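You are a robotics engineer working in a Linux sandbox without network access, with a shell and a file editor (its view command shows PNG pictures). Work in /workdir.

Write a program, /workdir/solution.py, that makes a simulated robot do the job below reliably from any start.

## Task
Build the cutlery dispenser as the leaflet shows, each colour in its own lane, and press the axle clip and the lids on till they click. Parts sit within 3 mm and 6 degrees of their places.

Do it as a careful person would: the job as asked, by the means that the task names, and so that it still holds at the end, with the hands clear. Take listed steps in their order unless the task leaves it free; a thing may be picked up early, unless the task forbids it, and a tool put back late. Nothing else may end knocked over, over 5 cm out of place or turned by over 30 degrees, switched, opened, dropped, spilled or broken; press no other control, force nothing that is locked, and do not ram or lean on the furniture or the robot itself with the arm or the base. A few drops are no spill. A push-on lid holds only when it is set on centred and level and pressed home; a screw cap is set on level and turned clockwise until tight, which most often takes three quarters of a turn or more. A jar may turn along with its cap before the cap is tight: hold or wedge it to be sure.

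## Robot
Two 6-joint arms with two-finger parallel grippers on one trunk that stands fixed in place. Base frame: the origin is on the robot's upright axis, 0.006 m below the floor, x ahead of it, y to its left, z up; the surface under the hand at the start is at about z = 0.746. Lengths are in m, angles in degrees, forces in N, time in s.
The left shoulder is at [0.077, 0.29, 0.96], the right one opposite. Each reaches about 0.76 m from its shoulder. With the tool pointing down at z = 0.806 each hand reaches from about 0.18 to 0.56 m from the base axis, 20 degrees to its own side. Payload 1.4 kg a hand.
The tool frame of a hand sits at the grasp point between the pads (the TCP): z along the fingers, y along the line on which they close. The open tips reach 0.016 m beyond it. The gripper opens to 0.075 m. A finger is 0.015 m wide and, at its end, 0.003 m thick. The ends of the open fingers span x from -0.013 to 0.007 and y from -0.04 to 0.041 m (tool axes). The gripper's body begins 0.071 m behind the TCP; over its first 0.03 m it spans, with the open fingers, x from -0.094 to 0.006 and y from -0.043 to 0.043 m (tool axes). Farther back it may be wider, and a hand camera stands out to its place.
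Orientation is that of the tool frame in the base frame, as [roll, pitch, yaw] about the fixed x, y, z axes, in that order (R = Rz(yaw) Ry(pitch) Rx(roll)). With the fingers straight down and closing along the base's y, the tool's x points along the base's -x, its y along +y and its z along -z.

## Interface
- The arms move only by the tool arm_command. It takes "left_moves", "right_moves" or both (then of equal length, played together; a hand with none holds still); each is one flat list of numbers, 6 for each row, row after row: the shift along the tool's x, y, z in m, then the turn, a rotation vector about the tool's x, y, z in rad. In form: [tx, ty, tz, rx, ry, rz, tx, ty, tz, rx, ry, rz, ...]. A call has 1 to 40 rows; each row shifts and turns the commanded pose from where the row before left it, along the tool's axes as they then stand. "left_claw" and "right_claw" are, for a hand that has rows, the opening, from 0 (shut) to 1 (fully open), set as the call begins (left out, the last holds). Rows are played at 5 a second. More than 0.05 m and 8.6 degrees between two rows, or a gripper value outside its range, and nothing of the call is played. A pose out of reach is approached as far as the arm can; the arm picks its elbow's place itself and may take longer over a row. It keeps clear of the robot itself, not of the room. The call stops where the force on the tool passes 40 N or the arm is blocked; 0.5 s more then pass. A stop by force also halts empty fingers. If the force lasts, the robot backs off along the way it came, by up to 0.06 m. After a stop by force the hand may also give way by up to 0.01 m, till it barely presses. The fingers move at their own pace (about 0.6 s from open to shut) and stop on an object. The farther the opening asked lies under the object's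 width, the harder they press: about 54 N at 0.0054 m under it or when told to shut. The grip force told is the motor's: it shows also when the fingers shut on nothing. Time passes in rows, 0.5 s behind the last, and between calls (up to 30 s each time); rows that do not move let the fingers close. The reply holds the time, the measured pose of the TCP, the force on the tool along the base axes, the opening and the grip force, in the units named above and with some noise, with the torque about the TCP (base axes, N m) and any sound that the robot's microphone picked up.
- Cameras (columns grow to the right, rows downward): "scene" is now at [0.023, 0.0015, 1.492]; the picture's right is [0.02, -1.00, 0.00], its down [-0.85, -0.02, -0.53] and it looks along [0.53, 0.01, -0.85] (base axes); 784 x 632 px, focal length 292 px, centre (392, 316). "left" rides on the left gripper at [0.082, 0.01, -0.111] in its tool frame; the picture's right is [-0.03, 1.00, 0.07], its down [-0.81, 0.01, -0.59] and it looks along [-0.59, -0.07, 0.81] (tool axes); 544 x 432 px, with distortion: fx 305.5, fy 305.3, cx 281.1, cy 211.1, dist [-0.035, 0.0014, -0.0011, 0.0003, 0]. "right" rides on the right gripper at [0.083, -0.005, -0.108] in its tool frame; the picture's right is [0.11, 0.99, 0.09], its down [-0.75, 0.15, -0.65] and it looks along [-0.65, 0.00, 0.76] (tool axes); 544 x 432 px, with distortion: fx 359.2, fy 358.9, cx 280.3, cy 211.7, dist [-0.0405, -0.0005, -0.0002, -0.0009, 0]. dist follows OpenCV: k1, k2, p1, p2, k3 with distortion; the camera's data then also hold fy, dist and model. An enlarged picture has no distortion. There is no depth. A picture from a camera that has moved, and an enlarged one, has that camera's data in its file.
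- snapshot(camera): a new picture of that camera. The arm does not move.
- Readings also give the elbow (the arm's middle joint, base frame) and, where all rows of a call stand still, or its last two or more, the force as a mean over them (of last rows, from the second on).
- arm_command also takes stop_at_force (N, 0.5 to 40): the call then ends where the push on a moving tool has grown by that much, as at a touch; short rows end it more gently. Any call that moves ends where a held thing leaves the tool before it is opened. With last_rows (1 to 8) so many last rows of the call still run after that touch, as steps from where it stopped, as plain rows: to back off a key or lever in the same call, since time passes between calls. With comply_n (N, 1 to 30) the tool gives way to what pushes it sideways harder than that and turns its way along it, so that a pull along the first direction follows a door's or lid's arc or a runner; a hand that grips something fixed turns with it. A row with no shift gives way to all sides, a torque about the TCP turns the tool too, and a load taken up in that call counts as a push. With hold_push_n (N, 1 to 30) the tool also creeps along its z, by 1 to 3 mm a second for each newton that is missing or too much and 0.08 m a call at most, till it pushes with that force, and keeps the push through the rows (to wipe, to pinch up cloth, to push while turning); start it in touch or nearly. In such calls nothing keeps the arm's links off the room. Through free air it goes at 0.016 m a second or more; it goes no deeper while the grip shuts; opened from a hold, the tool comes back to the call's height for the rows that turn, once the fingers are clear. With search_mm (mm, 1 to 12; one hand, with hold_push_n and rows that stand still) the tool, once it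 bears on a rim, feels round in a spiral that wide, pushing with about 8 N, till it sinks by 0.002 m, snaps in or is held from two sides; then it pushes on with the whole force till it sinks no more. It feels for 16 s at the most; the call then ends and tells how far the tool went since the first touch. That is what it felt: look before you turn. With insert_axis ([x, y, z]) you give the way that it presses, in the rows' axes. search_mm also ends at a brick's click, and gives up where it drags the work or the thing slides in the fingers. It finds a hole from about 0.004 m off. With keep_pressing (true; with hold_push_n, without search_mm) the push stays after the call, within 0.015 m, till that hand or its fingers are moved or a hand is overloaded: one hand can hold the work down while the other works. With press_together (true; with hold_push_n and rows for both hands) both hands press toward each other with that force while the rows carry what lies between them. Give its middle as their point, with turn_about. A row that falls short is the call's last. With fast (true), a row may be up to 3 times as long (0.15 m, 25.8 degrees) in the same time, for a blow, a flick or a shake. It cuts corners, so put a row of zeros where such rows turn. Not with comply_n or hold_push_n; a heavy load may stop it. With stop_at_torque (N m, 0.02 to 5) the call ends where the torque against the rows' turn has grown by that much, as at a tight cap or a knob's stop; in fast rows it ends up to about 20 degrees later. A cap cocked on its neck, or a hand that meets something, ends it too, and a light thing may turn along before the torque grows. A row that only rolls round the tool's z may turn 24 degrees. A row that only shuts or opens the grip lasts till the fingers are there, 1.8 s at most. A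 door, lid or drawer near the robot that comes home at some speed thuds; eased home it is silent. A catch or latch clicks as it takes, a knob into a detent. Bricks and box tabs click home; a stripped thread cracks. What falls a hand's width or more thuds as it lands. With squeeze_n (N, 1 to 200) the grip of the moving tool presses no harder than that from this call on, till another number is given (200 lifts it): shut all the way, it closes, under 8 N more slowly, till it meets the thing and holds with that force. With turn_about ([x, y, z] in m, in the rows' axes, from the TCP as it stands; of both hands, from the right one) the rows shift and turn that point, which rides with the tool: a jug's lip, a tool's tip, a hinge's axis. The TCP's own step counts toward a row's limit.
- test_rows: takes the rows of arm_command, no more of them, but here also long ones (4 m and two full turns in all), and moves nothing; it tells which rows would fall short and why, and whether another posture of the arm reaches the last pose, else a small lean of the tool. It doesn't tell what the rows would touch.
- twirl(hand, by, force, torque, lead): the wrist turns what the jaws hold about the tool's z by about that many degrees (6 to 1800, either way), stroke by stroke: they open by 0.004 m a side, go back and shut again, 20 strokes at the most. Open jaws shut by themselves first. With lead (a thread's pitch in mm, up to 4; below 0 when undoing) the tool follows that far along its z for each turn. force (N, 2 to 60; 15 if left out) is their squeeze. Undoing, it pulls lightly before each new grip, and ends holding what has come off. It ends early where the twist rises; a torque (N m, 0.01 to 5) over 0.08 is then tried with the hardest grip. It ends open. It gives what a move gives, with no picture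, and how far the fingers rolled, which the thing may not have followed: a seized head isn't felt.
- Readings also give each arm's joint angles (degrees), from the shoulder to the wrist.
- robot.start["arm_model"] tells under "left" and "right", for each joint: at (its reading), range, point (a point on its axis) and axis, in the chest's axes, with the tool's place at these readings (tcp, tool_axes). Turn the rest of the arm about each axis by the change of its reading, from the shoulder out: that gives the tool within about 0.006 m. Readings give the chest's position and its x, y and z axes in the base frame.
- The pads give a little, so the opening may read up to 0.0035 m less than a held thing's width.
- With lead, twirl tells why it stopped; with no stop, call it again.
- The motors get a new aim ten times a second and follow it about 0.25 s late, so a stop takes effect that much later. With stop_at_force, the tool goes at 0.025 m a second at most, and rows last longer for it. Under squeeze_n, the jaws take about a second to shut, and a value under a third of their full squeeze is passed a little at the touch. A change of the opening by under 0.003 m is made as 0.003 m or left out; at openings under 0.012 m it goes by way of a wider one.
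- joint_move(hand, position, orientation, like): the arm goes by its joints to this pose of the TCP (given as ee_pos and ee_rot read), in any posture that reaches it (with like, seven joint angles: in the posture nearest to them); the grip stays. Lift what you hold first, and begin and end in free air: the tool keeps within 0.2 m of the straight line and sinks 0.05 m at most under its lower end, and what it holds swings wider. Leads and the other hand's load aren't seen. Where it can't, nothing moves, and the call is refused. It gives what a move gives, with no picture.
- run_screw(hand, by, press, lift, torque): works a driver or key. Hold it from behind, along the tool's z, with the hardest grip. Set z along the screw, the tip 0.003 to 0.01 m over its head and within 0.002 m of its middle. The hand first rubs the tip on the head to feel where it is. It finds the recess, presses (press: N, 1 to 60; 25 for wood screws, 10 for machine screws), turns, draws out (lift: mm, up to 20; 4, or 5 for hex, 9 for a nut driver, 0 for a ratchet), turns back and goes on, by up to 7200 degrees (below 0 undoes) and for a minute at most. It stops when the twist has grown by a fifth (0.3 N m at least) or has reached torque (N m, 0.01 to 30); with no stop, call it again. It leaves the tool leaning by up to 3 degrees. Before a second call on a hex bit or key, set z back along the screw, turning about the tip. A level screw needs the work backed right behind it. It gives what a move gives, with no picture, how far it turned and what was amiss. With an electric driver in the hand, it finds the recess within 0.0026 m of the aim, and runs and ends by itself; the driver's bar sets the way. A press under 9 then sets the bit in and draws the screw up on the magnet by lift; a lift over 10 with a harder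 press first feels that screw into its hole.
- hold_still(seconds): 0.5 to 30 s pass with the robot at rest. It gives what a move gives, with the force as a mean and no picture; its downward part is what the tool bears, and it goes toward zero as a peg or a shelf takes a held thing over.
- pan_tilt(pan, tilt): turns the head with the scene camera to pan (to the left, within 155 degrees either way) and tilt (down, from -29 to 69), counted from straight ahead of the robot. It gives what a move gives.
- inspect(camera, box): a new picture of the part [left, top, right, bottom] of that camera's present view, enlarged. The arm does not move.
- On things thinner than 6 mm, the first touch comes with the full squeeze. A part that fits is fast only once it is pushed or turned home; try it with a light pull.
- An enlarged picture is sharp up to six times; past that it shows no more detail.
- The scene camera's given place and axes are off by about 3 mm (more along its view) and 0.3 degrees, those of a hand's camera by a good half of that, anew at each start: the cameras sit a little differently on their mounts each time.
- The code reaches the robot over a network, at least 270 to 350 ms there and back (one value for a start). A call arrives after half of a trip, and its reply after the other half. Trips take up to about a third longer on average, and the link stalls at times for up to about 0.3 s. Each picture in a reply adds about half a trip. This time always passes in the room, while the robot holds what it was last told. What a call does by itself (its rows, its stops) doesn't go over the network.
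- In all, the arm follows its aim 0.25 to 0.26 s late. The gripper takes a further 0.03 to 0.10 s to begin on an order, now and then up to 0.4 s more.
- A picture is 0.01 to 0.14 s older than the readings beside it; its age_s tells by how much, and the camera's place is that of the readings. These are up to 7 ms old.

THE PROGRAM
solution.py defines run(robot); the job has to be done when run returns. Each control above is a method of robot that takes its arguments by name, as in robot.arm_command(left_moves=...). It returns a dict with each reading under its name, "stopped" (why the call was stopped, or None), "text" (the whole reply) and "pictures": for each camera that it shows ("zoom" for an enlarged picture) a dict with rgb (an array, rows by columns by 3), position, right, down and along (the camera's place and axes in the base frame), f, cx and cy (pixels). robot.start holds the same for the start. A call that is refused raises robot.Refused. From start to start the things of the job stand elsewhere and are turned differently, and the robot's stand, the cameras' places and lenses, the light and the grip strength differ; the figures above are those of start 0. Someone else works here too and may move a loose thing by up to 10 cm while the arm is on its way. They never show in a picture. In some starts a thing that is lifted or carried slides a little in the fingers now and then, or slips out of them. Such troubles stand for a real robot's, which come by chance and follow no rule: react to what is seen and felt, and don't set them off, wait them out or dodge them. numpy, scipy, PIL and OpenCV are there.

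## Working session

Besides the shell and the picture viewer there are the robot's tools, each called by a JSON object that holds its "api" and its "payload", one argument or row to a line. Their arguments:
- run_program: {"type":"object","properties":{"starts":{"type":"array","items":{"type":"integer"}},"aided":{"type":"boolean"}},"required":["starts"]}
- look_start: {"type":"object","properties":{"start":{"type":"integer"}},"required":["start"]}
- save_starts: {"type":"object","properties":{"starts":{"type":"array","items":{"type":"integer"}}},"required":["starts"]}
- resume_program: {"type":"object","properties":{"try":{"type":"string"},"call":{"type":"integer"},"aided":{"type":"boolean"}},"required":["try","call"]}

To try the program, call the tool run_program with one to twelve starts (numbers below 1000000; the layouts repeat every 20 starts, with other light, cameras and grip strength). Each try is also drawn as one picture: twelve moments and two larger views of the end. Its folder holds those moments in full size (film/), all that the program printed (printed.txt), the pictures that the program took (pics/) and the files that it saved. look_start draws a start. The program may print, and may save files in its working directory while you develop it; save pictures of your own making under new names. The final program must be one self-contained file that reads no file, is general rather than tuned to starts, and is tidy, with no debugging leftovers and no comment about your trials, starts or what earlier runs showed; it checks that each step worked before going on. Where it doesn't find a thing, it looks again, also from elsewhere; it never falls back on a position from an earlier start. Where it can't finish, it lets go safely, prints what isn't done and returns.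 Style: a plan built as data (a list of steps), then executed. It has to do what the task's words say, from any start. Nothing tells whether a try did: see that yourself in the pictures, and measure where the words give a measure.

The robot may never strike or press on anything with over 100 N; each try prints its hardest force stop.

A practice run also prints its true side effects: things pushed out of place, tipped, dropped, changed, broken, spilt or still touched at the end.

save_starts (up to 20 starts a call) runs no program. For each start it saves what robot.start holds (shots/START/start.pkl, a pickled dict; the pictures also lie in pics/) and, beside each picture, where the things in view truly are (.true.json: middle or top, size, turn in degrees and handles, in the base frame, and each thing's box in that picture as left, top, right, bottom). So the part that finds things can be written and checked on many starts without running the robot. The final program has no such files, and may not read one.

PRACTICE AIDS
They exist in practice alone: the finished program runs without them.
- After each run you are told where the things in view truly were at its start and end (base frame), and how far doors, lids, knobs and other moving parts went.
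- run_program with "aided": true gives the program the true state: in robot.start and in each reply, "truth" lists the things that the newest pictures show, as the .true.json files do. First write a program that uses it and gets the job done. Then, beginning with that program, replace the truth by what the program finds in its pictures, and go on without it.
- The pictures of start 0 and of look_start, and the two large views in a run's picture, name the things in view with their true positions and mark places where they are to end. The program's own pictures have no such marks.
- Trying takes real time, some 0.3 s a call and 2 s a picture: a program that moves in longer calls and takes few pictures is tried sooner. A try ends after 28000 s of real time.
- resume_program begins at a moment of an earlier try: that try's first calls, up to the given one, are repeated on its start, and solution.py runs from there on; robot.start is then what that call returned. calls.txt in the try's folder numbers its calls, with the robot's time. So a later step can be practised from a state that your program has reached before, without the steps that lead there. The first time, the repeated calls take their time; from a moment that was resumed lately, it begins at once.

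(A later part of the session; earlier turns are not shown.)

View /workdir/tmp/ends2.jpg

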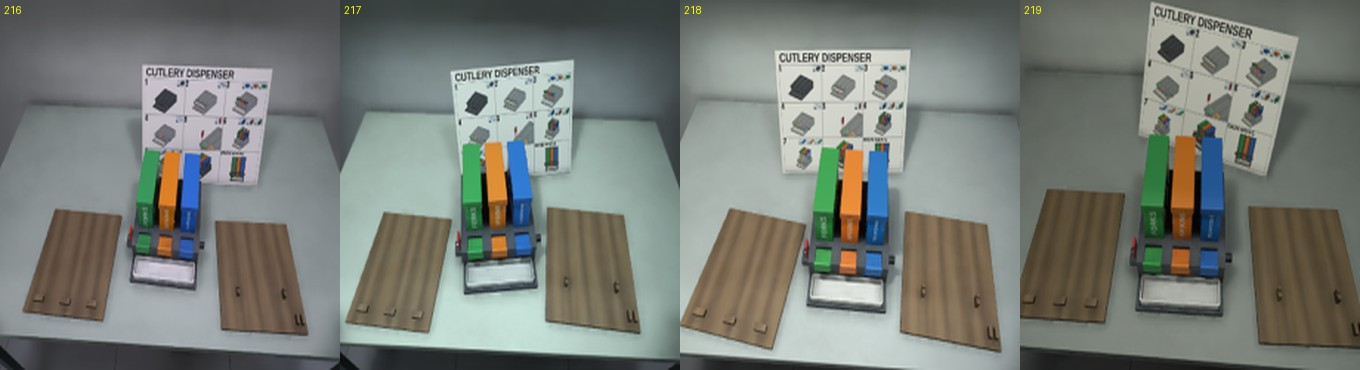

